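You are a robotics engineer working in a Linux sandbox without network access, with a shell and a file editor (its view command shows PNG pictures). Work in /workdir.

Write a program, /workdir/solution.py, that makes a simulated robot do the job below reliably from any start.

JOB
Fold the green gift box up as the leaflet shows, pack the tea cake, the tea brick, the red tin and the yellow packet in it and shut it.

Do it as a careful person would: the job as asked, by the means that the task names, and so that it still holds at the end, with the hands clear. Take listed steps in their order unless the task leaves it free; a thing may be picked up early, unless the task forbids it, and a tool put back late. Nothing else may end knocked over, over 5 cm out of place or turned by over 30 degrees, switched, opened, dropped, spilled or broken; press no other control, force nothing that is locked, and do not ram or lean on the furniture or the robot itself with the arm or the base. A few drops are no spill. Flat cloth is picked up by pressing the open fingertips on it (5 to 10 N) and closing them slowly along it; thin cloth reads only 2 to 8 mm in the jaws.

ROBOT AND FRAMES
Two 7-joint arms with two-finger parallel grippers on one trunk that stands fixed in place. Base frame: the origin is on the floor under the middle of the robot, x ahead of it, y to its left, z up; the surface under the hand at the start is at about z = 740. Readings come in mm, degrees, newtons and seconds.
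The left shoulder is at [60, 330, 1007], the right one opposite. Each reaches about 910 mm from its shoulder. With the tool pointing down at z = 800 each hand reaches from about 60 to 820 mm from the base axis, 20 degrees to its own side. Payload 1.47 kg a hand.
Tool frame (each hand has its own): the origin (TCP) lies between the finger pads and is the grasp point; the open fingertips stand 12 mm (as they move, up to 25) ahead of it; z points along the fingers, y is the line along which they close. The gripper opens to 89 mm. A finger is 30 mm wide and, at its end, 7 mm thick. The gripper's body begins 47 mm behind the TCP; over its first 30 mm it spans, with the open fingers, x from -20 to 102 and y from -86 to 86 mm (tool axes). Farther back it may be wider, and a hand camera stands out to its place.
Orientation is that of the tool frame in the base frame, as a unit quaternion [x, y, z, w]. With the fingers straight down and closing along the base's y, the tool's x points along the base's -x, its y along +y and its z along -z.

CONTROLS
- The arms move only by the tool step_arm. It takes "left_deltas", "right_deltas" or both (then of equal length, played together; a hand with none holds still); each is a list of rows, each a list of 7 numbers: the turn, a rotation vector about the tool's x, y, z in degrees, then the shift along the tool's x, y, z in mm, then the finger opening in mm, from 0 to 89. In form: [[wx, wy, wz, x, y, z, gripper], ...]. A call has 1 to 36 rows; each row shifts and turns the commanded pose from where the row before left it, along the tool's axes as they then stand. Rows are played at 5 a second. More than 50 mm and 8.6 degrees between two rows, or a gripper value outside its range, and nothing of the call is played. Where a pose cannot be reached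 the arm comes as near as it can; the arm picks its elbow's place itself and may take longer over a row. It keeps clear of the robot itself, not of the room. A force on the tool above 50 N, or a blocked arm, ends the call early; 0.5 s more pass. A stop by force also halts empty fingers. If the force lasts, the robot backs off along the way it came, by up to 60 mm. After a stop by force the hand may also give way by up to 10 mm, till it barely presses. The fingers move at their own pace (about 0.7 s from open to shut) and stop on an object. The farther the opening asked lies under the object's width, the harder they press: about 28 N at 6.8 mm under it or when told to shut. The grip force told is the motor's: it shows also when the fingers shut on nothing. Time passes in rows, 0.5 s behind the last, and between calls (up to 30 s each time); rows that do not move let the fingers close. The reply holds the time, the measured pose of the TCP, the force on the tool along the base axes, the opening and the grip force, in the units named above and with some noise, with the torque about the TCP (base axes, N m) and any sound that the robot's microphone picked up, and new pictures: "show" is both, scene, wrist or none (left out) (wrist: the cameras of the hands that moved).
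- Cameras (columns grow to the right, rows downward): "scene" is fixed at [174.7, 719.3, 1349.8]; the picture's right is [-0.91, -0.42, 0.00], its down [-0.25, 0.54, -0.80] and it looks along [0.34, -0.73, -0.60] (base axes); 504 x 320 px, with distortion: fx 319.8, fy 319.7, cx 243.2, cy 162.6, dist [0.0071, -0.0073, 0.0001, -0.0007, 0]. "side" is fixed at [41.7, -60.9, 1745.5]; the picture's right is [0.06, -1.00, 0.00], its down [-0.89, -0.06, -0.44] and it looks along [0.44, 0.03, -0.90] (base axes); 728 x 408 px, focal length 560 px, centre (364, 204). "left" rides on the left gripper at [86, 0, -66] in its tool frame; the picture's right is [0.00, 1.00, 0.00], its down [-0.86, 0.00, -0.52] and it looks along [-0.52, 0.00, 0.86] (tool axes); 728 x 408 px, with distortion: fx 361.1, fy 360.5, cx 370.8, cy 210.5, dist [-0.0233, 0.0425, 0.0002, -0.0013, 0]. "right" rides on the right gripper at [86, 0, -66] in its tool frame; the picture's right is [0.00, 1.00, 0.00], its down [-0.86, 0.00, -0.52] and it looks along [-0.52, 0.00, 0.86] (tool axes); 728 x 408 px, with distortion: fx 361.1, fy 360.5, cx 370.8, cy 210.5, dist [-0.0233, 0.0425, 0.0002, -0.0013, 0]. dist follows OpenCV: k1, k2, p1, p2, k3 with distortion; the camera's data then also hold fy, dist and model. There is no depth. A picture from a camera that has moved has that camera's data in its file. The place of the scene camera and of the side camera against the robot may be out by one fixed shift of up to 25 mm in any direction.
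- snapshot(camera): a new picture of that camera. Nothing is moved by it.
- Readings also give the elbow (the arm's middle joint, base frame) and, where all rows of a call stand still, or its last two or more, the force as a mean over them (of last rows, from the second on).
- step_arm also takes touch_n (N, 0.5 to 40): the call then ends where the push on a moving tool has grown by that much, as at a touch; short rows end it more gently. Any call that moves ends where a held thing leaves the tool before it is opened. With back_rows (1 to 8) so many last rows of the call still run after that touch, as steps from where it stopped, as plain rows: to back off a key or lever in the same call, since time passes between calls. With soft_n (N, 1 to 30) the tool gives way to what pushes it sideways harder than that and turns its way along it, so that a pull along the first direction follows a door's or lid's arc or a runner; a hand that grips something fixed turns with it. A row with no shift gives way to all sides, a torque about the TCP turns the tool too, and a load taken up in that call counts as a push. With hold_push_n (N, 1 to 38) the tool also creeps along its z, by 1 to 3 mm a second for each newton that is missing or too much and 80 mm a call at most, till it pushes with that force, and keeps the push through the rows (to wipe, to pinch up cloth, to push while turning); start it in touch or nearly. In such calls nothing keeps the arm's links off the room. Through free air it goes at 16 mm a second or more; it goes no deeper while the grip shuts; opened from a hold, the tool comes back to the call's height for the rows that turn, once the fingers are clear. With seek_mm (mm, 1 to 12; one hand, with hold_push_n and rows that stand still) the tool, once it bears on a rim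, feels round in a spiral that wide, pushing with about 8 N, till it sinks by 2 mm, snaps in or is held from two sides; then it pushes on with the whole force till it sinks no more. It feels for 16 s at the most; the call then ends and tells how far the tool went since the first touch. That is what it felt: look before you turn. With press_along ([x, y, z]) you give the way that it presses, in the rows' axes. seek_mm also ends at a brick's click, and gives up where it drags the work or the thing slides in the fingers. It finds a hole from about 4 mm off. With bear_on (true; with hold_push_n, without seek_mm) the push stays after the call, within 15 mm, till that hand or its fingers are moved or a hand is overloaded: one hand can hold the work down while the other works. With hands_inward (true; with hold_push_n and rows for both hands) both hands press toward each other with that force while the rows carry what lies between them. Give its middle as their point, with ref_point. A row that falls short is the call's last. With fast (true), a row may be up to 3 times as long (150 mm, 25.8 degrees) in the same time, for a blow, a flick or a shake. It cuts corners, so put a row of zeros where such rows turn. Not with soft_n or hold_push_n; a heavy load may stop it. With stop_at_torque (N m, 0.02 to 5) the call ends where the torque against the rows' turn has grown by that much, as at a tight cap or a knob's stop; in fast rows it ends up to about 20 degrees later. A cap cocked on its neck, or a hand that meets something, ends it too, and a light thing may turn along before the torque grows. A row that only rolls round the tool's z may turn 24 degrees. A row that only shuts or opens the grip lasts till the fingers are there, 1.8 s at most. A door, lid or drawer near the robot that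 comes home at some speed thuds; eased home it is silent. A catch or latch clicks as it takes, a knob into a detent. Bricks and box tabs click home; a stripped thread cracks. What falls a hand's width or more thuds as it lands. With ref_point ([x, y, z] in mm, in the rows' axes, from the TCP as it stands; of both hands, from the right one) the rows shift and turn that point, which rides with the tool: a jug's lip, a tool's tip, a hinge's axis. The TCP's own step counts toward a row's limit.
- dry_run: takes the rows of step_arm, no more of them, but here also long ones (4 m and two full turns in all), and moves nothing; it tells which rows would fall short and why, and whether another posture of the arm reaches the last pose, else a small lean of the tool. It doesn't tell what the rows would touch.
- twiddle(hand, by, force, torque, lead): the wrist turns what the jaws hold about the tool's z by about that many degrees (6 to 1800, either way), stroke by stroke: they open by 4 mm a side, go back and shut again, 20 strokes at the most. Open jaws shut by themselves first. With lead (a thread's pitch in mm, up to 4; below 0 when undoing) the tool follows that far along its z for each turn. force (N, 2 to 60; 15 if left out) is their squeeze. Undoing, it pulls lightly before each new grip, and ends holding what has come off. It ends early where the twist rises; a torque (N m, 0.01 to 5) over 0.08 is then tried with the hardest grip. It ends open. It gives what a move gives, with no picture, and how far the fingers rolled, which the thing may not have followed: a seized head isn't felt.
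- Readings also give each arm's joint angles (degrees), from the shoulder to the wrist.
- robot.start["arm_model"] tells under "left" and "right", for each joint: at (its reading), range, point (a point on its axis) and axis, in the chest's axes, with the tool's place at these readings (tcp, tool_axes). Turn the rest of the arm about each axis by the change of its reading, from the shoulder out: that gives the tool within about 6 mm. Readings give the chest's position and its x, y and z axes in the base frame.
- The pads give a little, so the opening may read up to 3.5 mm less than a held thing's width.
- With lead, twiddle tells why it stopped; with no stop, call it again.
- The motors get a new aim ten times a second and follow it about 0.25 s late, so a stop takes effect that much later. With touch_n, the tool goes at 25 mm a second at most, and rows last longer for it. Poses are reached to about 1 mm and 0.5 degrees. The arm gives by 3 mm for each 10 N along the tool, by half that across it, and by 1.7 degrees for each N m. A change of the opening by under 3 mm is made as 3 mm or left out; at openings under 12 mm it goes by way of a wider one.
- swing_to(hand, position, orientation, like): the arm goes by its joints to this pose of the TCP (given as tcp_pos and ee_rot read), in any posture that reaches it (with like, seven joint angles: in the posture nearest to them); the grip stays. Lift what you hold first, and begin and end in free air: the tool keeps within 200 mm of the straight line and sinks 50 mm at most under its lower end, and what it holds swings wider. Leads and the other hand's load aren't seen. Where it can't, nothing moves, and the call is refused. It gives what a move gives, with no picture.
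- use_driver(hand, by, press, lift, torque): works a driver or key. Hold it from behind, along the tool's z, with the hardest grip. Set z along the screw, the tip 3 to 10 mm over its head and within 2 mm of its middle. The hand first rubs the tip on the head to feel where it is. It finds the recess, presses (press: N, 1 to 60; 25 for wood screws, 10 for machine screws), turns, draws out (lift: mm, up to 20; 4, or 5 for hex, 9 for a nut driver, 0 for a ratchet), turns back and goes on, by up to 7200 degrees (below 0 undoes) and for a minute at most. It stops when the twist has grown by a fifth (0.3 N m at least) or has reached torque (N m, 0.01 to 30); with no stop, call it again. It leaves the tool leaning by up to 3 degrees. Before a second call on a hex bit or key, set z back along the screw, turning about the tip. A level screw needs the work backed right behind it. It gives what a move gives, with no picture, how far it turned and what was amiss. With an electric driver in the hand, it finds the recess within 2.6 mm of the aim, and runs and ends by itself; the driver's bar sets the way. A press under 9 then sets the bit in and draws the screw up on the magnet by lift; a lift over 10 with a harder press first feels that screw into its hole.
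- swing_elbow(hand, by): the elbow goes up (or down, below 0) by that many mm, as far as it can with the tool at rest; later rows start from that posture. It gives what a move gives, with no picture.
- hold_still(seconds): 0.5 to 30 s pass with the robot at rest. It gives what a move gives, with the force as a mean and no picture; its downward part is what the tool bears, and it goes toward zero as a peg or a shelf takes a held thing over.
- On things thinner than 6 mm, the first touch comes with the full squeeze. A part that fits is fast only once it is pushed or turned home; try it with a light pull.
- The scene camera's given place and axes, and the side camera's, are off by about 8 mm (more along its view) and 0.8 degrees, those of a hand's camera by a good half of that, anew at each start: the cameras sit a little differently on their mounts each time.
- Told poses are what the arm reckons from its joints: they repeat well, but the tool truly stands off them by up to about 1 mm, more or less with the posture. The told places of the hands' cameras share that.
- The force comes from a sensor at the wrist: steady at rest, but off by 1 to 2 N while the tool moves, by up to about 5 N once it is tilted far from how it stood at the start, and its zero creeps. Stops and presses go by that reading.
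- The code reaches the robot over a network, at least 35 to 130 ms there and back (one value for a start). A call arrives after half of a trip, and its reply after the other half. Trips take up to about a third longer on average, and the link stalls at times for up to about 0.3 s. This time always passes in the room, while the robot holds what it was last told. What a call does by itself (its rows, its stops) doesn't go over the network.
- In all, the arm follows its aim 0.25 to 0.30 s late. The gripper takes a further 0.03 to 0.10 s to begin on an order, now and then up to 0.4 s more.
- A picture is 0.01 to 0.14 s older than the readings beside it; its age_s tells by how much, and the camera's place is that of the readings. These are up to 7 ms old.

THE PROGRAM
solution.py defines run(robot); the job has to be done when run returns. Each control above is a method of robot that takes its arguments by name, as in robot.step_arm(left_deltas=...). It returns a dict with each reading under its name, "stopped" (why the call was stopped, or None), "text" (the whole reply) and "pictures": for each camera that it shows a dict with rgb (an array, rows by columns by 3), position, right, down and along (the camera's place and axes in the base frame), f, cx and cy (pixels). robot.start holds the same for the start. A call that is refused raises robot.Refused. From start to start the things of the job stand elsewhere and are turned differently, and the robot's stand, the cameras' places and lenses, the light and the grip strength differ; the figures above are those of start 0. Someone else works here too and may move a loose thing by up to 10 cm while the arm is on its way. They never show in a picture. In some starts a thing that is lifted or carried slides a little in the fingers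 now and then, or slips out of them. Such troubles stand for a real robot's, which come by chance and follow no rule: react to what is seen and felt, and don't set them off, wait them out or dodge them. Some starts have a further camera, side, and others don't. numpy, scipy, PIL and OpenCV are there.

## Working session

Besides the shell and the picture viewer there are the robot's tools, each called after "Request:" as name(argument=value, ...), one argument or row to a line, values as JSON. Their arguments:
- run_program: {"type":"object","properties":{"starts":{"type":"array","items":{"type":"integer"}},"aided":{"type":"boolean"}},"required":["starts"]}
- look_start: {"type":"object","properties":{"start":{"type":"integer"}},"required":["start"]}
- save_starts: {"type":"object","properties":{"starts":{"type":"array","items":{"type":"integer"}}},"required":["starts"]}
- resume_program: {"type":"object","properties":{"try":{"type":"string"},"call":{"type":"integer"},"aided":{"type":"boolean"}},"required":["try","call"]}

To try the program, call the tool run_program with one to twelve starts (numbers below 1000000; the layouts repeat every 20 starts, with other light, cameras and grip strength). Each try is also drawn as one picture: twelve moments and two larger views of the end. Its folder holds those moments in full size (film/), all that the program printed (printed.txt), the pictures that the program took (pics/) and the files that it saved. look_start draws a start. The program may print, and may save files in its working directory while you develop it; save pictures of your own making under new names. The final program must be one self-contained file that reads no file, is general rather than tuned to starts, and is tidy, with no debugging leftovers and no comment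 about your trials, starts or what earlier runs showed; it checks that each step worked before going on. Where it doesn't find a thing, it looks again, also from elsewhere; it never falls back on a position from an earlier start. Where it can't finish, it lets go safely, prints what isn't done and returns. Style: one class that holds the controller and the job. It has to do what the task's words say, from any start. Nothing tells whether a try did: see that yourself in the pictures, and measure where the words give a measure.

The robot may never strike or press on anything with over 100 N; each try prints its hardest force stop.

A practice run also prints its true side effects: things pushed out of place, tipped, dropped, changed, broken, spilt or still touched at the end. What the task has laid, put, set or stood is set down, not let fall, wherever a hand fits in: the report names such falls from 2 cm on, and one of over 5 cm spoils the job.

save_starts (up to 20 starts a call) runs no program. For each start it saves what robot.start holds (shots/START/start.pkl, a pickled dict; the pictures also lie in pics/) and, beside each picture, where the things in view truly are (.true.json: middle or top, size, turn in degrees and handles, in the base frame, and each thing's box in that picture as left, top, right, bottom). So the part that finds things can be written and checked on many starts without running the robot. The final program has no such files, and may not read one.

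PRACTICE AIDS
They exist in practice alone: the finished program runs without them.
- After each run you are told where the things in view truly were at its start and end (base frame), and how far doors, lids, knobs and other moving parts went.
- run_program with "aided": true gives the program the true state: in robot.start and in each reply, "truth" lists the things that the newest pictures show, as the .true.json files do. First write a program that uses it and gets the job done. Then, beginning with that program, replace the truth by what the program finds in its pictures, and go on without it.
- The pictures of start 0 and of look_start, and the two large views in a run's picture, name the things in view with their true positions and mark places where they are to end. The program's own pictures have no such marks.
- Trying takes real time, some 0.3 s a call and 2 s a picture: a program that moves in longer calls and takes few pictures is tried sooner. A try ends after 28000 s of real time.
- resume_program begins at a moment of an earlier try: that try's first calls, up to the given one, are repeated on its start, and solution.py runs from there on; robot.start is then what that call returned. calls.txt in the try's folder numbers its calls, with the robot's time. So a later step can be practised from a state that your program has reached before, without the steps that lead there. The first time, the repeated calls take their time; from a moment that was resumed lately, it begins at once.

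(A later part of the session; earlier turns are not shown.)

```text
The box is folded, packed and shut.
end t=1283 cpu=201 14:32:10

start 82: the program ran to its end; ended at 1397 s after 620 calls; force stops 0; side effects: none; picture: runs/073_start82/film.png
truly, at the start (base frame, mm): green gift box middle [430.0, -12.0, 741.0], turned -21.0 degrees; tea cake middle [576.0, 400.0, 750.0], turned 164.0 degrees; green gift box inside top [430.0, -10.0, 743.0], turned -21.0 degrees; tea brick middle [398.0, -318.0, 749.0], turned 10.0 degrees; red tin middle [366.0, 346.0, 750.0], turned -71.0 degrees; yellow packet middle [565.0, -194.0, 750.0], turned 84.0 degrees; green gift box right front ear middle [495.0, -151.0, 741.0], turned to -0.0 degrees (shut 90.0, open 0.0); green gift box left lid wing middle [409.0, 218.0, 741.0], turned to 0.0 degrees (shut 90.0, open 0.0); green gift box lid middle [502.0, 180.0, 741.0], turned to 0.0 degrees (shut 90.0, open 0.0); green gift box left back ear middle [364.0, 125.0, 741.0], turned to 0.0 degrees (shut 90.0, open 0.0); green gift box back wall middle [467.0, 87.0, 741.0], turned to -0.0 degrees (shut 90.0, open 0.0); green gift box right side middle [533.0, -51.0, 741.0], turned to 0.0 degrees (shut 90.0, open 0.0); green gift box lid flap middle [535.0, 269.0, 741.0], turned to 0.0 degrees (shut 90.0, open 0.0); green gift box wall top middle [383.0, -136.0, 741.0], turned to -0.0 degrees (shut 90.0, open 0.0); green gift box inner wall middle [374.0, -160.0, 741.0], turned to 0.0 degrees (shut 90.0, open 0.0); green gift box front wall middle [393.0, -111.0, 741.0], turned to -0.0 degrees (shut 90.0, open 0.0)
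truly, at the end (base frame, mm): green gift box middle [433.0, -7.0, 741.0], turned -24.0 degrees; green gift box inside top [434.0, -6.0, 743.0], turned -24.0 degrees; green gift box left back ear middle [378.0, 125.0, 765.0], turned to -38.4 degrees (shut 90.0, open 0.0); green gift box wall top middle [401.0, -79.0, 789.0], turned to 89.0 degrees (shut 90.0, open 0.0); green gift box front wall middle [400.0, -82.0, 765.0], turned to 89.4 degrees (shut 90.0, open 0.0); green gift box inner wall middle [403.0, -76.0, 765.0], turned to 90.2 degrees (shut 90.0, open 0.0); green gift box lid flap middle [404.0, -73.0, 763.0], turned to 88.4 degrees (shut 90.0, open 0.0); green gift box back wall middle [466.0, 67.0, 765.0], turned to 90.5 degrees (shut 90.0, open 0.0); green gift box right side middle [512.0, -42.0, 765.0], turned to 89.5 degrees (shut 90.0, open 0.0); green gift box left lid wing middle [358.0, 28.0, 767.0], turned to 87.7 degrees (shut 90.0, open 0.0); green gift box left side middle [353.0, 28.0, 765.0], turned to 89.1 degrees (shut 90.0, open 0.0)
truly, parts that move: green gift box right front ear turns from 90 (shut) to 0 (open) degrees: -0 at the start, -49.6 to 153.2 on the way, 89.6 at the end; green gift box left lid wing turns from 90 (shut) to 0 (open) degrees: 0 at the start, 0 to 143.3 on the way, 87.7 at the end; green gift box lid turns from 90 (shut) to 0 (open) degrees: 0 at the start, -0.8 to 92 on the way, 92 at the end; green gift box left back ear turns from 90 (shut) to 0 (open) degrees: 0 at the start, -43.6 to 0.1 on the way, -38.4 at the end; green gift box back wall turns from 90 (shut) to 0 (open) degrees: -0 at the start, -0.5 to 90.6 on the way, 90.5 at the end; green gift box right side turns from 90 (shut) to 0 (open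) degrees: 0 at the start, 0 to 152.2 on the way, 89.5 at the end; green gift box lid flap turns from 90 (shut) to 0 (open) degrees: 0 at the start, 0 to 144 on the way, 88.4 at the end; green gift box wall top turns from 90 (shut) to 0 (open) degrees: -0 at the start, -0 to 98 on the way, 89 at the end
 g49.8 box 431 -8 741 -23 0
  down r [37.3 38.5  8.8] F[ 0.  -0.1 -0.5] g49.0 box 431 -8 741 -23 0
  look mis 0.003 vs truth -0.0 -0.1 -0.6 vs last -0.4 -0.2 -0.0 front=90/89 top=87/87 inner=93/92 tuck=84/85 rs=90/90 ls=90/90 rfe=90/90 lfe=90/90 rbe=91/90 lbe=99/-21 rw=84/84 lw=83/84
== lift the lid t=1222 cpu=230
pair 28 ('right', 24, 24, 39, 0, 0, 0)
  hover mis 0.007 vs truth 1.4 -0.2 -0.3 vs last 1.4 -0.1 0.3
  press r [ -0.7 -86.4  47.1] F[-0.8 -0.8 20. ] g36.9 box 432 -8 741 -23 0
  hover mis 0.001 vs truth -0.6 0.3 -0.7 vs last 0.5 0.4 -0.1
  pinch l [ 83.4 213.9  19.2] F[0.2 0.2 0.1] g2.7 r [ -0.8 -86.3  46.9] F[-0.3 -0.5 17.9] g36.5 lid=0 tuck=85 box 432 -8 741 -24 0
  lift l [ 82.6 134.3 124.5] F[-1.   1.2 -1.1] g2.7 r [ -0.7 -87.2  46.4] F[-0.8 -1.3 18.1] g36.5 lid=5 tuck=85 box 432 -8 742 -23 1
  look mis 0.003 vs truth 0.2 0.1 -0.0 vs last 1.2 0.2 -0.4 front=90/89 top=87/87 inner=93/92 back=22/0 lid=-2/-1 tuck=84/85 rs=90/90 ls=90/90 rfe=90/90 lfe=90/90 rbe=91/90 lbe=99/-21 rw=84/84 lw=84/84
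== shut the lid t=1262 cpu=236
pair 27 ('right', 22, 23, 63, 0, 0, 0)
  hover mis 0.003 vs truth 0.3 0.4 -0.2 vs last 0.1 0.3 -0.1
  press r [ -0.8 -86.1  47.1] F[-1.1 -1.  19.9] g36.9 box 432 -8 741 -24 0
  hover mis 0.013 vs truth 0.4 -1.0 -0.5 vs last 0.2 -1.1 -0.4
  spread l [-57.9  34.8  37.1] F[-0.3  0.1 -0.2] g0.0 rs=89 ls=89 box 432 -8 741 -24 0
  look mis 0.004 vs truth 0.2 -0.0 0.1 vs last -0.0 0.9 0.1 front=90/89 top=87/87 inner=93/92 back=22/21 lid=-3/-1 tuck=85/85 rs=90/89 ls=90/89 rfe=90/90 lfe=90/90 rbe=91/90 lbe=98/-21 rw=84/84 lw=84/84
pair 27 ('right', 22, 23, 68, 0, 0, 0)
  hover mis 0.004 vs truth 0.2 0.3 0.1 vs last 0.0 0.3 0.0
  press r [ -1.1 -86.   46.6] F[-1.6 -1.1 22.3] g37.6 box 433 -7 741 -24 0
  hover mis 0.006 vs truth -4.2 2.9 -0.9 vs last -3.4 2.9 -1.0
  push l [ 0.7 -9.  96. ] F[0.3 1.3 1.2] g36.1 back=91 lid=63 tuck=85 box 433 -7 741 -24 0
  tuck l [  1.3 -19.4  72.1] F[0.3 0.3 0.9] g36.1 r [ -0.8 -86.5  48.8] F[-0.8 -6.4 26.7] g37.2 lid=80 tuck=98 box 433 -7 741 -24 0
  press l [  1.4 -21.3  52.8] F[-0.7  1.3  3.6] g36.1 lid=92 tuck=88 box 433 -7 741 -24 0
  free l [  1.2 -22.2  90.6] F[-0.1  0.1  0. ] g36.1 lid=92 tuck=88 rw=88 lw=88 rs=90 box 433 -7 741 -24 0
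  look mis 0.007 vs truth 0.1 0.2 0.2 vs last 0.9 0.2 0.1 front=90/89 top=87/89 inner=93/90 back=90/90 lid=95/92 tuck=88/88 rs=90/90 ls=90/89 rfe=90/90 lfe=90/90 rbe=91/90 lbe=98/-38 rw=88/88 lw=88/88
The box is folded, packed and shut.
end t=1397 cpu=253 14:35:38

start 83: the program ran to its end; ended at 1335 s after 528 calls; force stops 1, the hardest at 52 N; side effects: none; picture: runs/073_start83/film.png
truly, at the start (base frame, mm): green gift box middle [448.0, 26.0, 741.0], turned 178.0 degrees; tea cake middle [452.0, 403.0, 750.0], turned -1.0 degrees; green gift box inside top [448.0, 24.0, 743.0], turned 178.0 degrees; tea brick middle [576.0, -296.0, 749.0], turned -21.0 degrees; red tin middle [374.0, 318.0, 750.0], turned 95.0 degrees; yellow packet middle [369.0, -419.0, 750.0], turned -163.0 degrees; green gift box left lid wing middle [539.0, -187.0, 741.0], turned to 0.0 degrees (shut 90.0, open 0.0); green gift box lid flap middle [435.0, -275.0, 741.0], turned to 0.0 degrees (shut 90.0, open 0.0); green gift box lid middle [439.0, -179.0, 741.0], turned to 0.0 degrees (shut 90.0, open 0.0); green gift box left back ear middle [553.0, -83.0, 741.0], turned to 0.0 degrees (shut 90.0, open 0.0); green gift box inner wall middle [455.0, 184.0, 741.0], turned to 0.0 degrees (shut 90.0, open 0.0); green gift box wall top middle [454.0, 158.0, 741.0], turned to -0.0 degrees (shut 90.0, open 0.0); green gift box front wall middle [452.0, 131.0, 741.0], turned to -0.0 degrees (shut 90.0, open 0.0); green gift box right front ear middle [343.0, 138.0, 741.0], turned to -0.0 degrees (shut 90.0, open 0.0); green gift box back wall middle [443.0, -79.0, 741.0], turned to -0.0 degrees (shut 90.0, open 0.0); green gift box right lid wing middle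 [339.0, -178.0, 741.0], turned to 0.0 degrees (shut 90.0, open 0.0)
truly, at the end (base frame, mm): green gift box middle [465.0, 29.0, 741.0], turned 179.0 degrees; tea cake middle [505.0, 62.0, 753.0], turned 132.0 degrees; green gift box inside top [465.0, 27.0, 743.0], turned 179.0 degrees; tea brick middle [429.0, 65.0, 752.0], turned 88.0 degrees; red tin middle [501.0, -10.0, 753.0], turned 143.0 degrees; yellow packet middle [430.0, -9.0, 753.0], turned 88.0 degrees; green gift box lid flap middle [462.0, -73.0, 930.0], turned to 84.7 degrees (shut 90.0, open 0.0); green gift box lid middle [462.0, -89.0, 851.0], turned to 42.8 degrees (shut 90.0, open 0.0); green gift box right lid wing middle [379.0, -69.0, 855.0], turned to 84.5 degrees (shut 90.0, open 0.0); green gift box wall top middle [467.0, 107.0, 788.0], turned to 92.6 degrees (shut 90.0, open 0.0); green gift box left lid wing middle [546.0, -73.0, 855.0], turned to 84.3 degrees (shut 90.0, open 0.0); green gift box front wall middle [467.0, 111.0, 765.0], turned to 89.4 degrees (shut 90.0, open 0.0); green gift box inner wall middle [466.0, 104.0, 765.0], turned to 86.6 degrees (shut 90.0, open 0.0); green gift box back wall middle [462.0, -69.0, 758.0], turned to 44.9 degrees (shut 90.0, open 0.0); green gift box right back ear middle [403.0, -47.0, 765.0], turned to 91.8 degrees (shut 90.0, open 0.0); green gift box left back ear middle [523.0, -51.0, 765.0], turned to 90.3 degrees (shut 90.0, open 0.0)
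truly, parts that move: green gift box left lid wing turns from 90 (shut) to 0 (open) degrees: 0 at the start, 0 to 143.8 on the way, 84.3 at the end; green gift box lid flap turns from 90 (shut) to 0 (open) degrees: 0 at the start, 0 to 142.7 on the way, 84.7 at the end; green gift box lid turns from 90 (shut) to 0 (open) degrees: 0 at the start, -1 to 75.2 on the way, 42.8 at the end; green gift box left back ear turns from 90 (shut) to 0 (open) degrees: 0 at the start, -43.4 to 155.2 on the way, 90.3 at the end; green gift box inner wall turns from 90 (shut) to 0 (open) degrees: 0 at the start, 0 to 107.2 on the way, 86.6 at the end; green gift box wall top turns from 90 (shut) to 0 (open) degrees: -0 at the start, -0 to 97.9 on the way, 92.6 at the end; green gift box front wall turns from 90 (shut) to 0 (open) degrees: -0 at the start, -0.1 to 90.6 on the way, 89.4 at the end; green gift box right front ear turns from 90 (shut) to 0 (open) degrees: -0 at the start, -52.8 to 151 on the way, 89.6 at the end
ght hand): the force on the tool passed its limit at 52 N (the readings are from after the stop); the commanded pose is now the measured one
Trouble while trying to shut the lid: a hand met too much resistance.
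  look mis 0.012 vs truth 1.2 2.3 0.0 vs last 5.3 5.9 -0.1 front=90/89 top=87/93 inner=93/86 back=77/90 lid=60/60 tuck=83/85 rs=90/89 ls=90/89 rfe=90/90 lfe=90/90 rbe=87/92 lbe=89/90 rw=86/87 lw=86/87
== shut the lid t=1120 cpu=184
pair 28 ('left', 22, 22, 68, 0, 0, 0)
  hover mis 0.001 vs truth -0.5 -1.3 -0.1 vs last -1.7 -3.7 -0.1
  press l [  1.6 -85.9  45.8] F[ 1.  -0.5 16. ] g36.9 box 464 29 741 178 0
  hover mis 0.249 vs truth -1.5 -11.9 -1.2 vs last -1.7 -14.2 -0.2
  shift 14.3
Trouble while trying to shut the lid: the box seems to have moved.
searches 4
  look mis 0.015 vs truth 1.3 -1.2 -0.2 vs last 1.2 -3.5 0.8 front=90/89 top=87/93 inner=93/87 back=49/45 lid=38/43 tuck=85/85 rs=90/90 ls=90/90 rfe=90/90 lfe=90/90 rbe=90/92 lbe=90/90 rw=84/84 lw=90/84
== shut the lid t=1165 cpu=225
pair -99 None
Trouble while trying to shut the lid: the arms don't reach the places for the next step together.
searches 4
  look mis 0.017 vs truth 1.3 -1.4 -0.3 vs last -0.1 -0.2 -0.1 front=90/89 top=87/93 inner=93/87 back=49/45 lid=37/43 tuck=85/85 rs=90/90 ls=90/90 rfe=90/90 lfe=90/90 rbe=93/92 lbe=90/90 rw=82/84 lw=90/84
== shut the lid t=1199 cpu=263
pair -99 None
Trouble while trying to shut the lid: the arms don't reach the places for the next step together.
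searches 4
  look mis 0.017 vs truth 1.4 -1.5 -0.3 vs last 0.1 -0.2 -0.0 front=90/89 top=87/93 inner=93/87 back=50/45 lid=37/43 tuck=85/85 rs=90/90 ls=90/90 rfe=90/90 lfe=90/90 rbe=94/92 lbe=91/90 rw=83/84 lw=90/84
== shut the lid t=1232 cpu=298
pair -99 None
Trouble while trying to shut the lid: the arms don't reach the places for the next step together.
searches 4
  look mis 0.016 vs truth 1.4 -1.3 -0.3 vs last -0.0 0.3 0.0 front=90/89 top=87/93 inner=93/87 back=49/45 lid=38/43 tuck=85/85 rs=90/90 ls=90/90 rfe=90/90 lfe=90/90 rbe=94/92 lbe=91/90 rw=82/84 lw=90/84
== shut the lid t=1266 cpu=335
pair -99 None
Trouble while trying to shut the lid: the arms don't reach the places for the next step together.
searches 4
  look mis 0.016 vs truth 1.5 -1.1 -0.3 vs last 0.1 0.2 -0.0 front=90/89 top=87/93 inner=93/87 back=48/45 lid=39/43 tuck=85/85 rs=90/90 ls=90/90 rfe=90/90 lfe=90/90 rbe=94/92 lbe=90/90 rw=83/84 lw=90/84
Giving up: could not shut the lid. Not done: shut the lid.
end t=1335 cpu=373 14:36:07

start 87: the program ran to its end; ended at 1143 s after 503 calls; force stops 0; side effects: none; picture: runs/073_start87/film.png
truly, at the start (base frame, mm): green gift box middle [527.0, 160.0, 741.0], turned 169.0 degrees; tea cake middle [485.0, 462.0, 750.0], turned -17.0 degrees; green gift box inside top [526.0, 159.0, 743.0], turned 169.0 degrees; tea brick middle [686.0, -163.0, 749.0], turned 86.0 degrees; red tin middle [594.0, 413.0, 750.0], turned 107.0 degrees; yellow packet middle [327.0, -131.0, 750.0], turned 113.0 degrees; green gift box lid flap middle [468.0, -135.0, 741.0], turned to 0.0 degrees (shut 90.0, open 0.0); green gift box lid middle [487.0, -41.0, 741.0], turned to 0.0 degrees (shut 90.0, open 0.0); green gift box right lid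 wing middle [388.0, -25.0, 741.0], turned to 0.0 degrees (shut 90.0, open 0.0); green gift box left lid wing middle [584.0, -64.0, 741.0], turned to 0.0 degrees (shut 90.0, open 0.0); green gift box back wall middle [506.0, 57.0, 741.0], turned to -0.0 degrees (shut 90.0, open 0.0); green gift box right back ear middle [398.0, 79.0, 741.0], turned to 0.0 degrees (shut 90.0, open 0.0); green gift box left back ear middle [614.0, 36.0, 741.0], turned to 0.0 degrees (shut 90.0, open 0.0); green gift box right front ear middle [440.0, 287.0, 741.0], turned to -0.0 degrees (shut 90.0, open 0.0); green gift box right side middle [419.0, 182.0, 741.0], turned to 0.0 degrees (shut 90.0, open 0.0); green gift box front wall middle [547.0, 264.0, 741.0], turned to -0.0 degrees (shut 90.0, open 0.0)
truly, at the end (base frame, mm): green gift box inside top [536.0, 159.0, 743.0], turned 169.0 degrees; green gift box right front ear middle [494.0, 248.0, 765.0], turned to 89.6 degrees (shut 90.0, open 0.0); green gift box wall top middle [551.0, 238.0, 789.0], turned to 88.6 degrees (shut 90.0, open 0.0); green gift box front wall middle [551.0, 241.0, 765.0], turned to 89.4 degrees (shut 90.0, open 0.0); green gift box inner wall middle [550.0, 234.0, 766.0], turned to 90.6 degrees (shut 90.0, open 0.0); green gift box lid flap middle [549.0, 231.0, 763.0], turned to 88.3 degrees (shut 90.0, open 0.0); green gift box right side middle [451.0, 177.0, 765.0], turned to 89.5 degrees (shut 90.0, open 0.0); green gift box right lid wing middle [455.0, 174.0, 767.0], turned to 87.7 degrees (shut 90.0, open 0.0); green gift box lid middle [535.0, 156.0, 785.0], turned to 92.0 degrees (shut 90.0, open 0.0); green gift box left side middle [621.0, 144.0, 765.0], turned to 89.4 degrees (shut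 90.0, open 0.0); green gift box back wall middle [521.0, 81.0, 765.0], turned to 90.5 degrees (shut 90.0, open 0.0)
truly, parts that move: green gift box lid flap turns from 90 (shut) to 0 (open) degrees: 0 at the start, 0 to 143.1 on the way, 88.3 at the end; green gift box lid turns from 90 (shut) to 0 (open) degrees: 0 at the start, -1.3 to 92 on the way, 92 at the end; green gift box right lid wing turns from 90 (shut) to 0 (open) degrees: 0 at the start, 0 to 141 on the way, 87.7 at the end; green gift box left lid wing turns from 90 (shut) to 0 (open) degrees: 0 at the start, 0 to 143.2 on the way, 87.7 at the end; green gift box back wall turns from 90 (shut) to 0 (open) degrees: -0 at the start, -0.4 to 90.5 on the way, 90.5 at the end; green gift box right back ear turns from 90 (shut) to 0 (open) degrees: 0 at the start, -54.8 to 158.7 on the way, 92.1 at the end; green gift box left back ear turns from 90 (shut) to 0 (open) degrees: 0 at the start, -34.5 to 153 on the way, 90 at the end; green gift box right front ear turns from 90 (shut) to 0 (open) degrees: -0 at the start, -54.9 to 151.4 on the way, 89.6 at the end
4 160 741 169 0
  down l [36.  38.5  4.5] F[-0.2 -0.1  0.3] g50.0 box 534 160 741 169 0
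  look mis 0.002 vs truth 0.6 1.4 -0.1 vs last 0.1 0.1 -0.1 front=90/89 top=87/88 inner=93/91 tuck=81/85 rs=90/91 ls=90/89 rfe=90/90 lfe=90/90 rbe=92/92 lbe=88/89 rw=82/83 lw=85/85
== lift the lid t=966 cpu=153
pair 26 ('left', 24, 22, 39, 0, 0, 0)
  hover mis 0.007 vs truth 0.8 1.1 -0.4 vs last 0.2 -0.3 -0.3
  press l [  0.5 -85.2  48.7] F[ 0.5  0.5 18.6] g37.2 box 534 160 741 169 0
  hover mis 0.001 vs truth 1.1 -0.1 -0.0 vs last 0.5 -1.5 0.1
  pinch r [ 83.2 213.2  19.2] F[ 1.3 -0.4  0.1] g2.8 l [  0.6 -85.3  48.5] F[ 0.6  0.2 18.3] g37.2 lid=0 tuck=85 box 534 159 742 169 0
  lift r [ 82.7 133.8 125.2] F[-0.8  4.5  0.1] g2.8 l [  0.4 -86.8  48. ] F[ 0.9 -0.5 19.4] g37.2 lid=1 tuck=85 box 534 159 743 169 1
  look mis 0.002 vs truth 1.1 1.5 -0.2 vs last 0.5 0.2 -0.1 front=90/89 top=87/88 inner=93/91 back=19/0 lid=3/-1 tuck=81/85 rs=90/91 ls=90/89 rfe=90/90 lfe=90/90 rbe=93/92 lbe=89/89 rw=82/83 lw=83/85
== shut the lid t=1006 cpu=160
pair 28 ('left', 22, 24, 63, 0, 0, 0)
  hover mis 0.003 vs truth 0.2 -0.8 -0.4 vs last -0.9 -2.3 -0.2
  press l [  1.9 -84.6  47.6] F[ 0.7  1.1 16.7] g36.8 box 534 160 741 169 0
  hover mis 0.008 vs truth 0.5 1.9 -0.1 vs last -0.6 0.4 0.2
  spread r [-57.5  34.9  35.5] F[-0.1 -0.   0.1] g0.0 rs=89 ls=89 box 536 160 741 169 0
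  look mis 0.003 vs truth -0.3 1.7 0.4 vs last 0.6 0.2 0.7 front=90/89 top=87/88 inner=93/91 back=20/22 tuck=82/85 rs=90/89 ls=90/89 rfe=90/90 lfe=90/90 rbe=92/92 lbe=88/89 rw=82/83 lw=83/85
pair 28 ('left', 22, 22, 68, 0, 0, 0)
  hover mis 0.005 vs truth -1.1 -0.8 0.1 vs last -0.7 -2.5 -0.3
  press l [  2.  -85.3  47.1] F[ 1.7  0.5 21.3] g36.8 box 536 160 741 169 0
  hover mis 0.051 vs truth 1.7 4.4 -0.4 vs last 2.0 2.6 -0.8
  shift 4.2
  push r [  0.7 -10.9  93.5] F[1.  0.4 1.3] g35.6 back=90 lid=65 tuck=85 box 536 160 741 169 0
  tuck r [  0.1 -20.4  69.5] F[-0.5 -0.2  1.1] g35.6 l [  2.1 -86.1  49.6] F[ 3.2 -2.5 22.3] g37.2 lid=82 tuck=96 box 536 160 741 169 0
  press r [  0.  -22.6  52.9] F[1.3 2.7 6.1] g35.6 lid=92 tuck=88 box 536 160 741 169 0
  free r [ -0.5 -22.6  88.2] F[ 0.1 -0.3 -0.4] g35.6 lid=92 tuck=88 rw=88 lw=88 ls=89 box 536 161 741 169 0
  look mis 0.004 vs truth 0.3 0.6 -0.0 vs last 0.7 -0.2 -0.4 front=90/89 top=87/89 inner=93/91 back=90/90 lid=90/92 tuck=89/88 rs=90/90 ls=90/89 rfe=90/90 lfe=90/90 rbe=92/92 lbe=90/90 rw=85/88 lw=88/88
The box is folded, packed and shut.
end t=1143 cpu=178 14:30:39

start 88: the program ran to its end; ended at 1380 s after 616 calls; force stops 0; side effects: none; picture: runs/073_start88/film.png
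truly, at the start (base frame, mm): green gift box middle [556.0, -13.0, 741.0], turned -157.0 degrees; tea cake middle [576.0, 281.0, 750.0], turned -103.0 degrees; green gift box inside top [557.0, -15.0, 743.0], turned -157.0 degrees; tea brick middle [406.0, -433.0, 749.0], turned 12.0 degrees; red tin middle [492.0, 455.0, 750.0], turned -151.0 degrees; yellow packet middle [382.0, -152.0, 750.0], turned 114.0 degrees; green gift box inner wall middle [494.0, 133.0, 741.0], turned to 0.0 degrees (shut 90.0, open 0.0); green gift box wall top middle [504.0, 108.0, 741.0], turned to -0.0 degrees (shut 90.0, open 0.0); green gift box right back ear middle [496.0, -153.0, 741.0], turned to 0.0 degrees (shut 90.0, open 0.0); green gift box front wall middle [515.0, 84.0, 741.0], turned to -0.0 degrees (shut 90.0, open 0.0); green gift box left front ear middle [615.0, 129.0, 741.0], turned to -0.0 degrees (shut 90.0, open 0.0); green gift box right side middle [455.0, -56.0, 741.0], turned to 0.0 degrees (shut 90.0, open 0.0); green gift box right lid wing middle [546.0, -244.0, 741.0], turned to 0.0 degrees (shut 90.0, open 0.0); green gift box right front ear middle [413.0, 42.0, 741.0], turned to -0.0 degrees (shut 90.0, open 0.0); green gift box back wall middle [598.0, -110.0, 741.0], turned to -0.0 degrees (shut 90.0, open 0.0); green gift box lid middle [637.0, -202.0, 741.0], turned to 0.0 degrees (shut 90.0, open 0.0)
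truly, at the end (base frame, mm): green gift box inside top [522.0, -32.0, 743.0], turned -157.0 degrees; green gift box back wall middle [552.0, -105.0, 765.0], turned to 90.5 degrees (shut 90.0, open 0.0); green gift box right lid wing middle [446.0, -64.0, 767.0], turned to 87.7 degrees (shut 90.0, open 0.0); green gift box right side middle [441.0, -64.0, 765.0], turned to 89.6 degrees (shut 90.0, open 0.0); green gift box wall top middle [491.0, 42.0, 789.0], turned to 89.6 degrees (shut 90.0, open 0.0); green gift box front wall middle [489.0, 45.0, 765.0], turned to 89.4 degrees (shut 90.0, open 0.0); green gift box lid middle [523.0, -34.0, 785.0], turned to 92.0 degrees (shut 90.0, open 0.0); green gift box inner wall middle [492.0, 39.0, 765.0], turned to 89.5 degrees (shut 90.0, open 0.0)
truly, parts that move: green gift box inner wall turns from 90 (shut) to 0 (open) degrees: 0 at the start, 0 to 107.6 on the way, 89.5 at the end; green gift box wall top turns from 90 (shut) to 0 (open) degrees: -0 at the start, -0 to 97.8 on the way, 89.6 at the end; green gift box right back ear turns from 90 (shut) to 0 (open) degrees: 0 at the start, -42.9 to 159.4 on the way, 93.1 at the end; green gift box front wall turns from 90 (shut) to 0 (open) degrees: -0 at the start, -0.1 to 90.5 on the way, 89.4 at the end; green gift box left front ear turns from 90 (shut) to 0 (open) degrees: -0 at the start, -40.8 to 152.5 on the way, 89.6 at the end; green gift box right side turns from 90 (shut) to 0 (open) degrees: 0 at the start, 0 to 150.2 on the way, 89.6 at the end; green gift box right lid wing turns from 90 (shut) to 0 (open) degrees: 0 at the start, 0 to 140.4 on the way, 87.7 at the end; green gift box right front ear turns from 90 (shut) to 0 (open) degrees: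 -0 at the start, -43 to 151.1 on the way, 89.6 at the end
.0 -0.7 1.1 front=90/89 top=87/90 inner=93/89 back=20/21 tuck=85/87 rs=90/89 ls=90/89 rfe=90/90 lfe=90/90 rbe=94/93 lbe=89/89 rw=82/83 lw=84/84
pair 27 ('left', 22, 23, 68, 0, 0, 0)
  hover mis 0.005 vs truth -1.5 -1.9 0.1 vs last -1.8 -1.5 -0.2
  press l [  0.4 -85.7  46.2] F[ 1.2 -2.9 17.9] g36.8 box 519 -29 741 -158 0
swing stopped right time_s: 1226.2
left_tcp_pos: [480.7, 56.9, 810.3]
left_ee_rot: [0.549, 0.811, -0.111, 0.169]
left_ft_force: [-0.4, 0.1, 1.9]
left_torque: [0.05, 0.1, 0.01]
left_gripper_width: 36.4
left_finger_force: 0.4
left_joint angles: [36.2, 13.5, -3.5, 134.3, 48.3, 18.6, 100.4]
left_elbow: [158.1, 262.1, 1280. [  85.3  -51.4  -62.8  116.8  -23.    78.6 -148.7] [-10.4  38.9  -0.6  72.7  25.2  86.3  51.2]
Trouble while trying to shut the lid: the right arm was stopped on its way.
  look mis 0.002 vs truth -0.3 -0.9 0.3 vs last 0.3 -0.6 -0.0 front=90/89 top=87/90 inner=93/89 back=20/21 tuck=85/87 rs=90/89 ls=90/89 rfe=90/90 lfe=90/90 rbe=94/93 lbe=89/89 rw=82/83 lw=84/84
== shut the lid t=1237 cpu=195
pair 25 ('left', 20, 23, 63, 0, 0, 0)
  hover mis 0.005 vs truth -1.7 -2.2 0.4 vs last -1.4 -1.3 0.1
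  press l [  1.6 -86.5  46.2] F[ 0.5 -1.1 17.3] g36.8 box 520 -29 741 -158 0
  hover mis 0.006 vs truth -0.3 -0.3 0.8 vs last 0.0 0.6 0.6
  spread r [-58.3  34.3  35.6] F[-0.1 -0.2 -0.4] g0.0 rs=89 ls=89 box 521 -30 741 -157 0
  look mis 0.002 vs truth -0.6 -0.5 -0.5 vs last 0.8 -0.6 0.2 front=90/89 top=87/90 inner=93/90 back=20/21 tuck=87/87 rs=90/89 ls=90/89 rfe=90/90 lfe=90/90 rbe=94/93 lbe=89/89 rw=82/83 lw=84/84
pair 25 ('left', 19, 22, 68, 0, 0, 0)
  hover mis 0.005 vs truth -2.1 -1.9 -0.8 vs last -1.6 -1.4 -0.3
  press l [  1.3 -85.6  46.2] F[ 0.9 -0.8 18.9] g36.8 box 521 -30 741 -157 0
  hover mis 0.006 vs truth 2.9 -1.7 -1.4 vs last 3.4 -1.2 -0.9
  push r [-0.9 -8.8 94.8] F[-0.   1.5  1.7] g36.0 back=91 lid=63 tuck=87 box 521 -30 741 -157 0
  tuck r [ -0.3 -19.3  70.9] F[0.2 0.7 1.1] g36.0 l [  1.  -85.9  48.4] F[ 0.4 -1.7 18.6] g36.8 lid=80 tuck=99 box 521 -30 741 -157 0
  press r [ -1.  -20.8  52.3] F[1.3 2.3 4.7] g36.0 lid=92 tuck=88 box 521 -30 741 -157 0
  free r [ -0.8 -21.2  90. ] F[0.3 0.3 0.2] g36.0 lid=92 tuck=88 rw=88 lw=88 ls=89 box 521 -30 741 -157 0
  look mis 0.004 vs truth -0.4 -1.4 -0.8 vs last 0.1 -0.9 -0.3 front=90/89 top=87/90 inner=93/90 back=90/90 lid=100/92 tuck=88/88 rs=90/90 ls=90/89 rfe=90/90 lfe=90/90 rbe=94/93 lbe=91/89 rw=88/88 lw=88/88
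The box is folded, packed and shut.
end t=1380 cpu=211 14:34:07

start 94: the program ran to its end; ended at 1313 s after 600 calls; force stops 1, the hardest at 50 N; side effects: none; picture: runs/073_start94/film.png
truly, at the start (base frame, mm): green gift box middle [482.0, 17.0, 741.0], turned 142.0 degrees; tea cake middle [356.0, 396.0, 750.0], turned -111.0 degrees; green gift box inside top [481.0, 16.0, 743.0], turned 142.0 degrees; tea brick middle [452.0, -323.0, 749.0], turned -79.0 degrees; red tin middle [562.0, 306.0, 750.0], turned 97.0 degrees; yellow packet middle [649.0, -262.0, 750.0], turned 157.0 degrees; green gift box right front ear middle [461.0, 170.0, 741.0], turned to -0.0 degrees (shut 90.0, open 0.0); green gift box left back ear middle [504.0, -133.0, 741.0], turned to 0.0 degrees (shut 90.0, open 0.0); green gift box left lid wing middle [433.0, -209.0, 741.0], turned to 0.0 degrees (shut 90.0, open 0.0); green gift box inner wall middle [580.0, 142.0, 741.0], turned to 0.0 degrees (shut 90.0, open 0.0); green gift box wall top middle [563.0, 121.0, 741.0], turned to -0.0 degrees (shut 90.0, open 0.0); green gift box front wall middle [547.0, 100.0, 741.0], turned to -0.0 degrees (shut 90.0, open 0.0); green gift box right side middle [395.0, 85.0, 741.0], turned to 0.0 degrees (shut 90.0, open 0.0); green gift box lid middle [356.0, -145.0, 741.0], turned to 0.0 degrees (shut 90.0, open 0.0); green gift box back wall middle [417.0, -66.0, 741.0], turned to -0.0 degrees (shut 90.0, open 0.0); green gift box left side middle [569.0, -51.0, 741.0], turned to 0.0 degrees (shut 90.0, open 0.0)
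truly, at the end (base frame, mm): green gift box inside top [487.0, 47.0, 743.0], turned 160.0 degrees; green gift box wall top middle [515.0, 122.0, 789.0], turned to 90.2 degrees (shut 90.0, open 0.0); green gift box front wall middle [516.0, 125.0, 765.0], turned to 89.4 degrees (shut 90.0, open 0.0); green gift box inner wall middle [513.0, 119.0, 765.0], turned to 88.9 degrees (shut 90.0, open 0.0); green gift box lid flap middle [512.0, 115.0, 763.0], turned to 88.5 degrees (shut 90.0, open 0.0); green gift box right side middle [406.0, 78.0, 765.0], turned to 89.9 degrees (shut 90.0, open 0.0); green gift box right lid wing middle [409.0, 75.0, 767.0], turned to 87.8 degrees (shut 90.0, open 0.0); green gift box lid middle [486.0, 44.0, 785.0], turned to 91.8 degrees (shut 90.0, open 0.0); green gift box back wall middle [460.0, -28.0, 765.0], turned to 90.7 degrees (shut 90.0, open 0.0)
truly, parts that move: green gift box right front ear turns from 90 (shut) to 0 (open) degrees: -0 at the start, -52.6 to 150 on the way, 89.6 at the end; green gift box left back ear turns from 90 (shut) to 0 (open) degrees: 0 at the start, -44.9 to 161.2 on the way, 94.7 at the end; green gift box left lid wing turns from 90 (shut) to 0 (open) degrees: 0 at the start, 0 to 143.6 on the way, 87.7 at the end; green gift box inner wall turns from 90 (shut) to 0 (open) degrees: 0 at the start, 0 to 107.3 on the way, 88.9 at the end; green gift box wall top turns from 90 (shut) to 0 (open) degrees: -0 at the start, -0 to 97.5 on the way, 90.2 at the end; green gift box front wall turns from 90 (shut) to 0 (open) degrees: -0 at the start, -0.1 to 90.4 on the way, 89.4 at the end; green gift box right side turns from 90 (shut) to 0 (open) degrees: 0 at the start, 0 to 152.8 on the way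, 89.9 at the end; green gift box lid turns from 90 (shut) to 0 (open) degrees: 0 at the start, -0.8 to 91.8 on the way, 91.8 at the end
 159 0
  down r [36.4 37.6  3.7] F[ 0.  -0.3  0.1] g49.6 box 486 49 741 159 0
  look mis 0.003 vs truth 0.7 0.4 0.1 vs last -0.2 -0.2 -0.0 front=90/89 top=87/90 inner=93/89 tuck=86/84 rs=90/90 ls=90/90 rfe=90/90 lfe=90/90 rbe=103/102 lbe=97/95 rw=82/83 lw=85/85
== lift the lid t=1130 cpu=186
pair 28 ('left', 22, 22, 107, 0, 0, 1)
  hover mis 0.001 vs truth 0.3 1.0 -0.2 vs last -0.4 0.6 -0.2
  press l [  2.1 -85.4  46.5] F[ 0.7  0.3 20.6] g38.1 box 486 49 741 159 0
  hover mis 0.023 vs truth -1.7 -2.4 -0.3 vs last -2.5 -2.8 -0.4
  shift 5.0
  pinch r [-83.1 213.5  19.6] F[ 0.7 -1.3  0.3] g3.2 l [  2.1 -85.6  46.3] F[ 0.4  0.  19.9] g37.8 lid=-0 tuck=84 box 486 48 742 159 0
  lift r [-84.5 134.3 124.7] F[ 0.3  3.3 -0.1] g3.2 l [  1.9 -87.1  45.9] F[ 0.3 -1.7 19. ] g37.8 lid=5 tuck=84 box 487 48 743 160 1
  look mis 0.003 vs truth 1.1 1.0 -0.3 vs last 1.4 -0.4 0.6 front=90/89 top=87/90 inner=93/89 back=26/0 lid=-9/-1 tuck=85/84 rs=90/90 ls=90/90 rfe=90/90 lfe=90/90 rbe=102/102 lbe=96/94 rw=82/83 lw=86/85
== shut the lid t=1182 cpu=195
pair 28 ('left', 23, 24, 63, 0, 0, 0)
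  hover mis 0.001 vs truth 0.4 1.7 -0.6 vs last -0.7 0.7 -0.3
  press l [  0.8 -85.5  46.8] F[ 0.8  0.3 16.6] g37.1 box 487 48 741 160 0
  hover mis 0.009 vs truth 0.1 1.5 -0.7 vs last -1.0 0.6 -0.4
  spread r [-57.7  35.2  35.5] F[ 0.2  0.1 -0.4] g0.0 rs=89 ls=89 box 487 48 741 160 0
  look mis 0.003 vs truth 1.6 1.0 -0.0 vs last 0.5 0.0 0.3 front=90/89 top=87/90 inner=93/89 back=24/20 lid=-7/-1 tuck=84/84 rs=90/89 ls=90/89 rfe=90/90 lfe=90/90 rbe=103/102 lbe=96/94 rw=82/83 lw=85/85
pair 20 ('left', 23, 17, 23, 0, 0, 0)
  hover mis 0.001 vs truth 0.8 1.6 -0.3 vs last -0.7 0.6 -0.2
  press l [  1.3 -84.3  47. ] F[ 1.6  0.4 18.2] g37.1 box 487 48 741 160 0
  hover mis 0.020 vs truth 3.0 2.0 -0.2 vs last 1.4 1.0 -0.1
  push r [-1.7 -9.9 93.7] F[0.1 1.4 1.3] g35.8 back=91 lid=64 tuck=84 box 488 48 741 160 0
  tuck r [ -2.  -19.2  71.3] F[-0.1  5.2  3.8] g35.8 l [  0.7 -85.9  48.9] F[ 1.5 -4.4 17.3] g37.8 lid=81 tuck=96 box 488 48 741 160 0
  press r [ -2.1 -22.4  52.8] F[0.8 2.3 7.3] g35.8 lid=92 tuck=89 box 488 48 741 160 0
  free r [ -2.5 -23.1  88.9] F[-0.  -0.2 -0.1] g35.5 lid=92 tuck=88 rw=88 lw=88 ls=90 box 488 48 741 160 0
  look mis 0.005 vs truth 0.7 1.0 -0.0 vs last 0.2 -0.0 0.0 front=90/89 top=87/90 inner=93/89 back=92/91 lid=106/92 tuck=88/88 rs=90/89 ls=90/90 rfe=90/90 lfe=90/90 rbe=102/102 lbe=95/95 rw=88/88 lw=88/88
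The box is folded, packed and shut.
end t=1313 cpu=212 14:33:41

start 97: the program ran to its end; ended at 1204 s after 526 calls; force stops 0; side effects: none; picture: runs/073_start97/film.png
truly, at the start (base frame, mm): green gift box middle [443.0, 172.0, 741.0], turned 167.0 degrees; tea cake middle [468.0, 458.0, 750.0], turned 158.0 degrees; green gift box inside top [442.0, 171.0, 743.0], turned 167.0 degrees; tea brick middle [418.0, -206.0, 749.0], turned 11.0 degrees; red tin middle [286.0, 424.0, 750.0], turned -150.0 degrees; yellow packet middle [266.0, -248.0, 750.0], turned 90.0 degrees; green gift box left lid wing middle [492.0, -54.0, 741.0], turned to 0.0 degrees (shut 90.0, open 0.0); green gift box lid middle [395.0, -27.0, 741.0], turned to 0.0 degrees (shut 90.0, open 0.0); green gift box left back ear middle [525.0, 45.0, 741.0], turned to 0.0 degrees (shut 90.0, open 0.0); green gift box back wall middle [418.0, 70.0, 741.0], turned to -0.0 degrees (shut 90.0, open 0.0); green gift box lid flap middle [373.0, -120.0, 741.0], turned to 0.0 degrees (shut 90.0, open 0.0); green gift box right lid wing middle [297.0, -7.0, 741.0], turned to 0.0 degrees (shut 90.0, open 0.0); green gift box inner wall middle [479.0, 327.0, 741.0], turned to 0.0 degrees (shut 90.0, open 0.0); green gift box left side middle [550.0, 147.0, 741.0], turned to 0.0 degrees (shut 90.0, open 0.0); green gift box right back ear middle [311.0, 96.0, 741.0], turned to 0.0 degrees (shut 90.0, open 0.0); green gift box wall top middle [473.0, 301.0, 741.0], turned to -0.0 degrees (shut 90.0, open 0.0)
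truly, at the end (base frame, mm): green gift box inside top [472.0, 169.0, 743.0], turned 170.0 degrees; green gift box wall top middle [486.0, 248.0, 789.0], turned to 86.8 degrees (shut 90.0, open 0.0); green gift box right front ear middle [429.0, 258.0, 765.0], turned to 89.6 degrees (shut 90.0, open 0.0); green gift box front wall middle [486.0, 252.0, 765.0], turned to 89.4 degrees (shut 90.0, open 0.0); green gift box inner wall middle [485.0, 245.0, 766.0], turned to 92.3 degrees (shut 90.0, open 0.0); green gift box lid flap middle [484.0, 241.0, 763.0], turned to 88.3 degrees (shut 90.0, open 0.0); green gift box lid middle [471.0, 167.0, 785.0], turned to 92.0 degrees (shut 90.0, open 0.0); green gift box right side middle [387.0, 186.0, 765.0], turned to 89.6 degrees (shut 90.0, open 0.0); green gift box right lid wing middle [390.0, 183.0, 767.0], turned to 87.7 degrees (shut 90.0, open 0.0); green gift box left side middle [557.0, 156.0, 765.0], turned to 89.4 degrees (shut 90.0, open 0.0); green gift box back wall middle [458.0, 91.0, 765.0], turned to 90.5 degrees (shut 90.0, open 0.0); gift box leaflet middle [767.0, 176.0, 873.0], turned -99.0 degrees
truly, parts that move: green gift box left lid wing turns from 90 (shut) to 0 (open) degrees: 0 at the start, 0 to 144.2 on the way, 87.7 at the end; green gift box lid turns from 90 (shut) to 0 (open) degrees: 0 at the start, -0.7 to 92 on the way, 92 at the end; green gift box left back ear turns from 90 (shut) to 0 (open) degrees: 0 at the start, -44.9 to 152.3 on the way, 90 at the end; green gift box back wall turns from 90 (shut) to 0 (open) degrees: -0 at the start, -0.7 to 90.5 on the way, 90.5 at the end; green gift box lid flap turns from 90 (shut) to 0 (open) degrees: 0 at the start, 0 to 141.3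 on the way, 88.3 at the end; green gift box right lid wing turns from 90 (shut) to 0 (open) degrees: 0 at the start, 0 to 142.3 on the way, 87.7 at the end; green gift box inner wall turns from 90 (shut) to 0 (open) degrees: 0 at the start, 0 to 107.7 on the way, 92.3 at the end; green gift box left side turns from 90 (shut) to 0 (open) degrees: 0 at the start, 0 to 150.9 on the way, 89.4 at the end
49.5 box 470 172 741 169 0
  down r [37.7 37.9  5.4] F[-0.2  0.3  0. ] g49.5 box 470 172 741 169 0
  look mis 0.003 vs truth 0.8 0.5 -0.1 vs last 0.3 -0.2 0.0 front=90/89 top=87/86 inner=93/93 tuck=82/84 rs=90/91 ls=90/90 rfe=90/90 lfe=90/90 rbe=93/93 lbe=89/89 rw=83/84 lw=86/85
== lift the lid t=1022 cpu=182
pair 27 ('left', 22, 22, 73, 0, 0, 1)
  hover mis 0.001 vs truth 0.5 -0.3 -0.2 vs last -0.3 -0.8 -0.0
  press l [  1.6 -85.1  47.6] F[ 0.6  1.4 19.4] g36.3 box 470 172 742 169 0
  hover mis 0.002 vs truth 0.6 -0.8 -0.1 vs last -0.2 -1.3 0.0
  pinch r [-83.4 213.7  19.4] F[ 0.6 -1.1  0.1] g2.6 l [  1.7 -85.3  47.3] F[ 0.4  0.1 19. ] g36.3 lid=0 tuck=84 box 471 171 742 169 0
  lift r [-84.5 134.9 124.9] F[-1.1  2.2 -0.3] g3.3 l [  1.6 -87.2  46.9] F[ 0.3 -1.6 19. ] g36.3 lid=6 tuck=84 box 471 172 743 170 1
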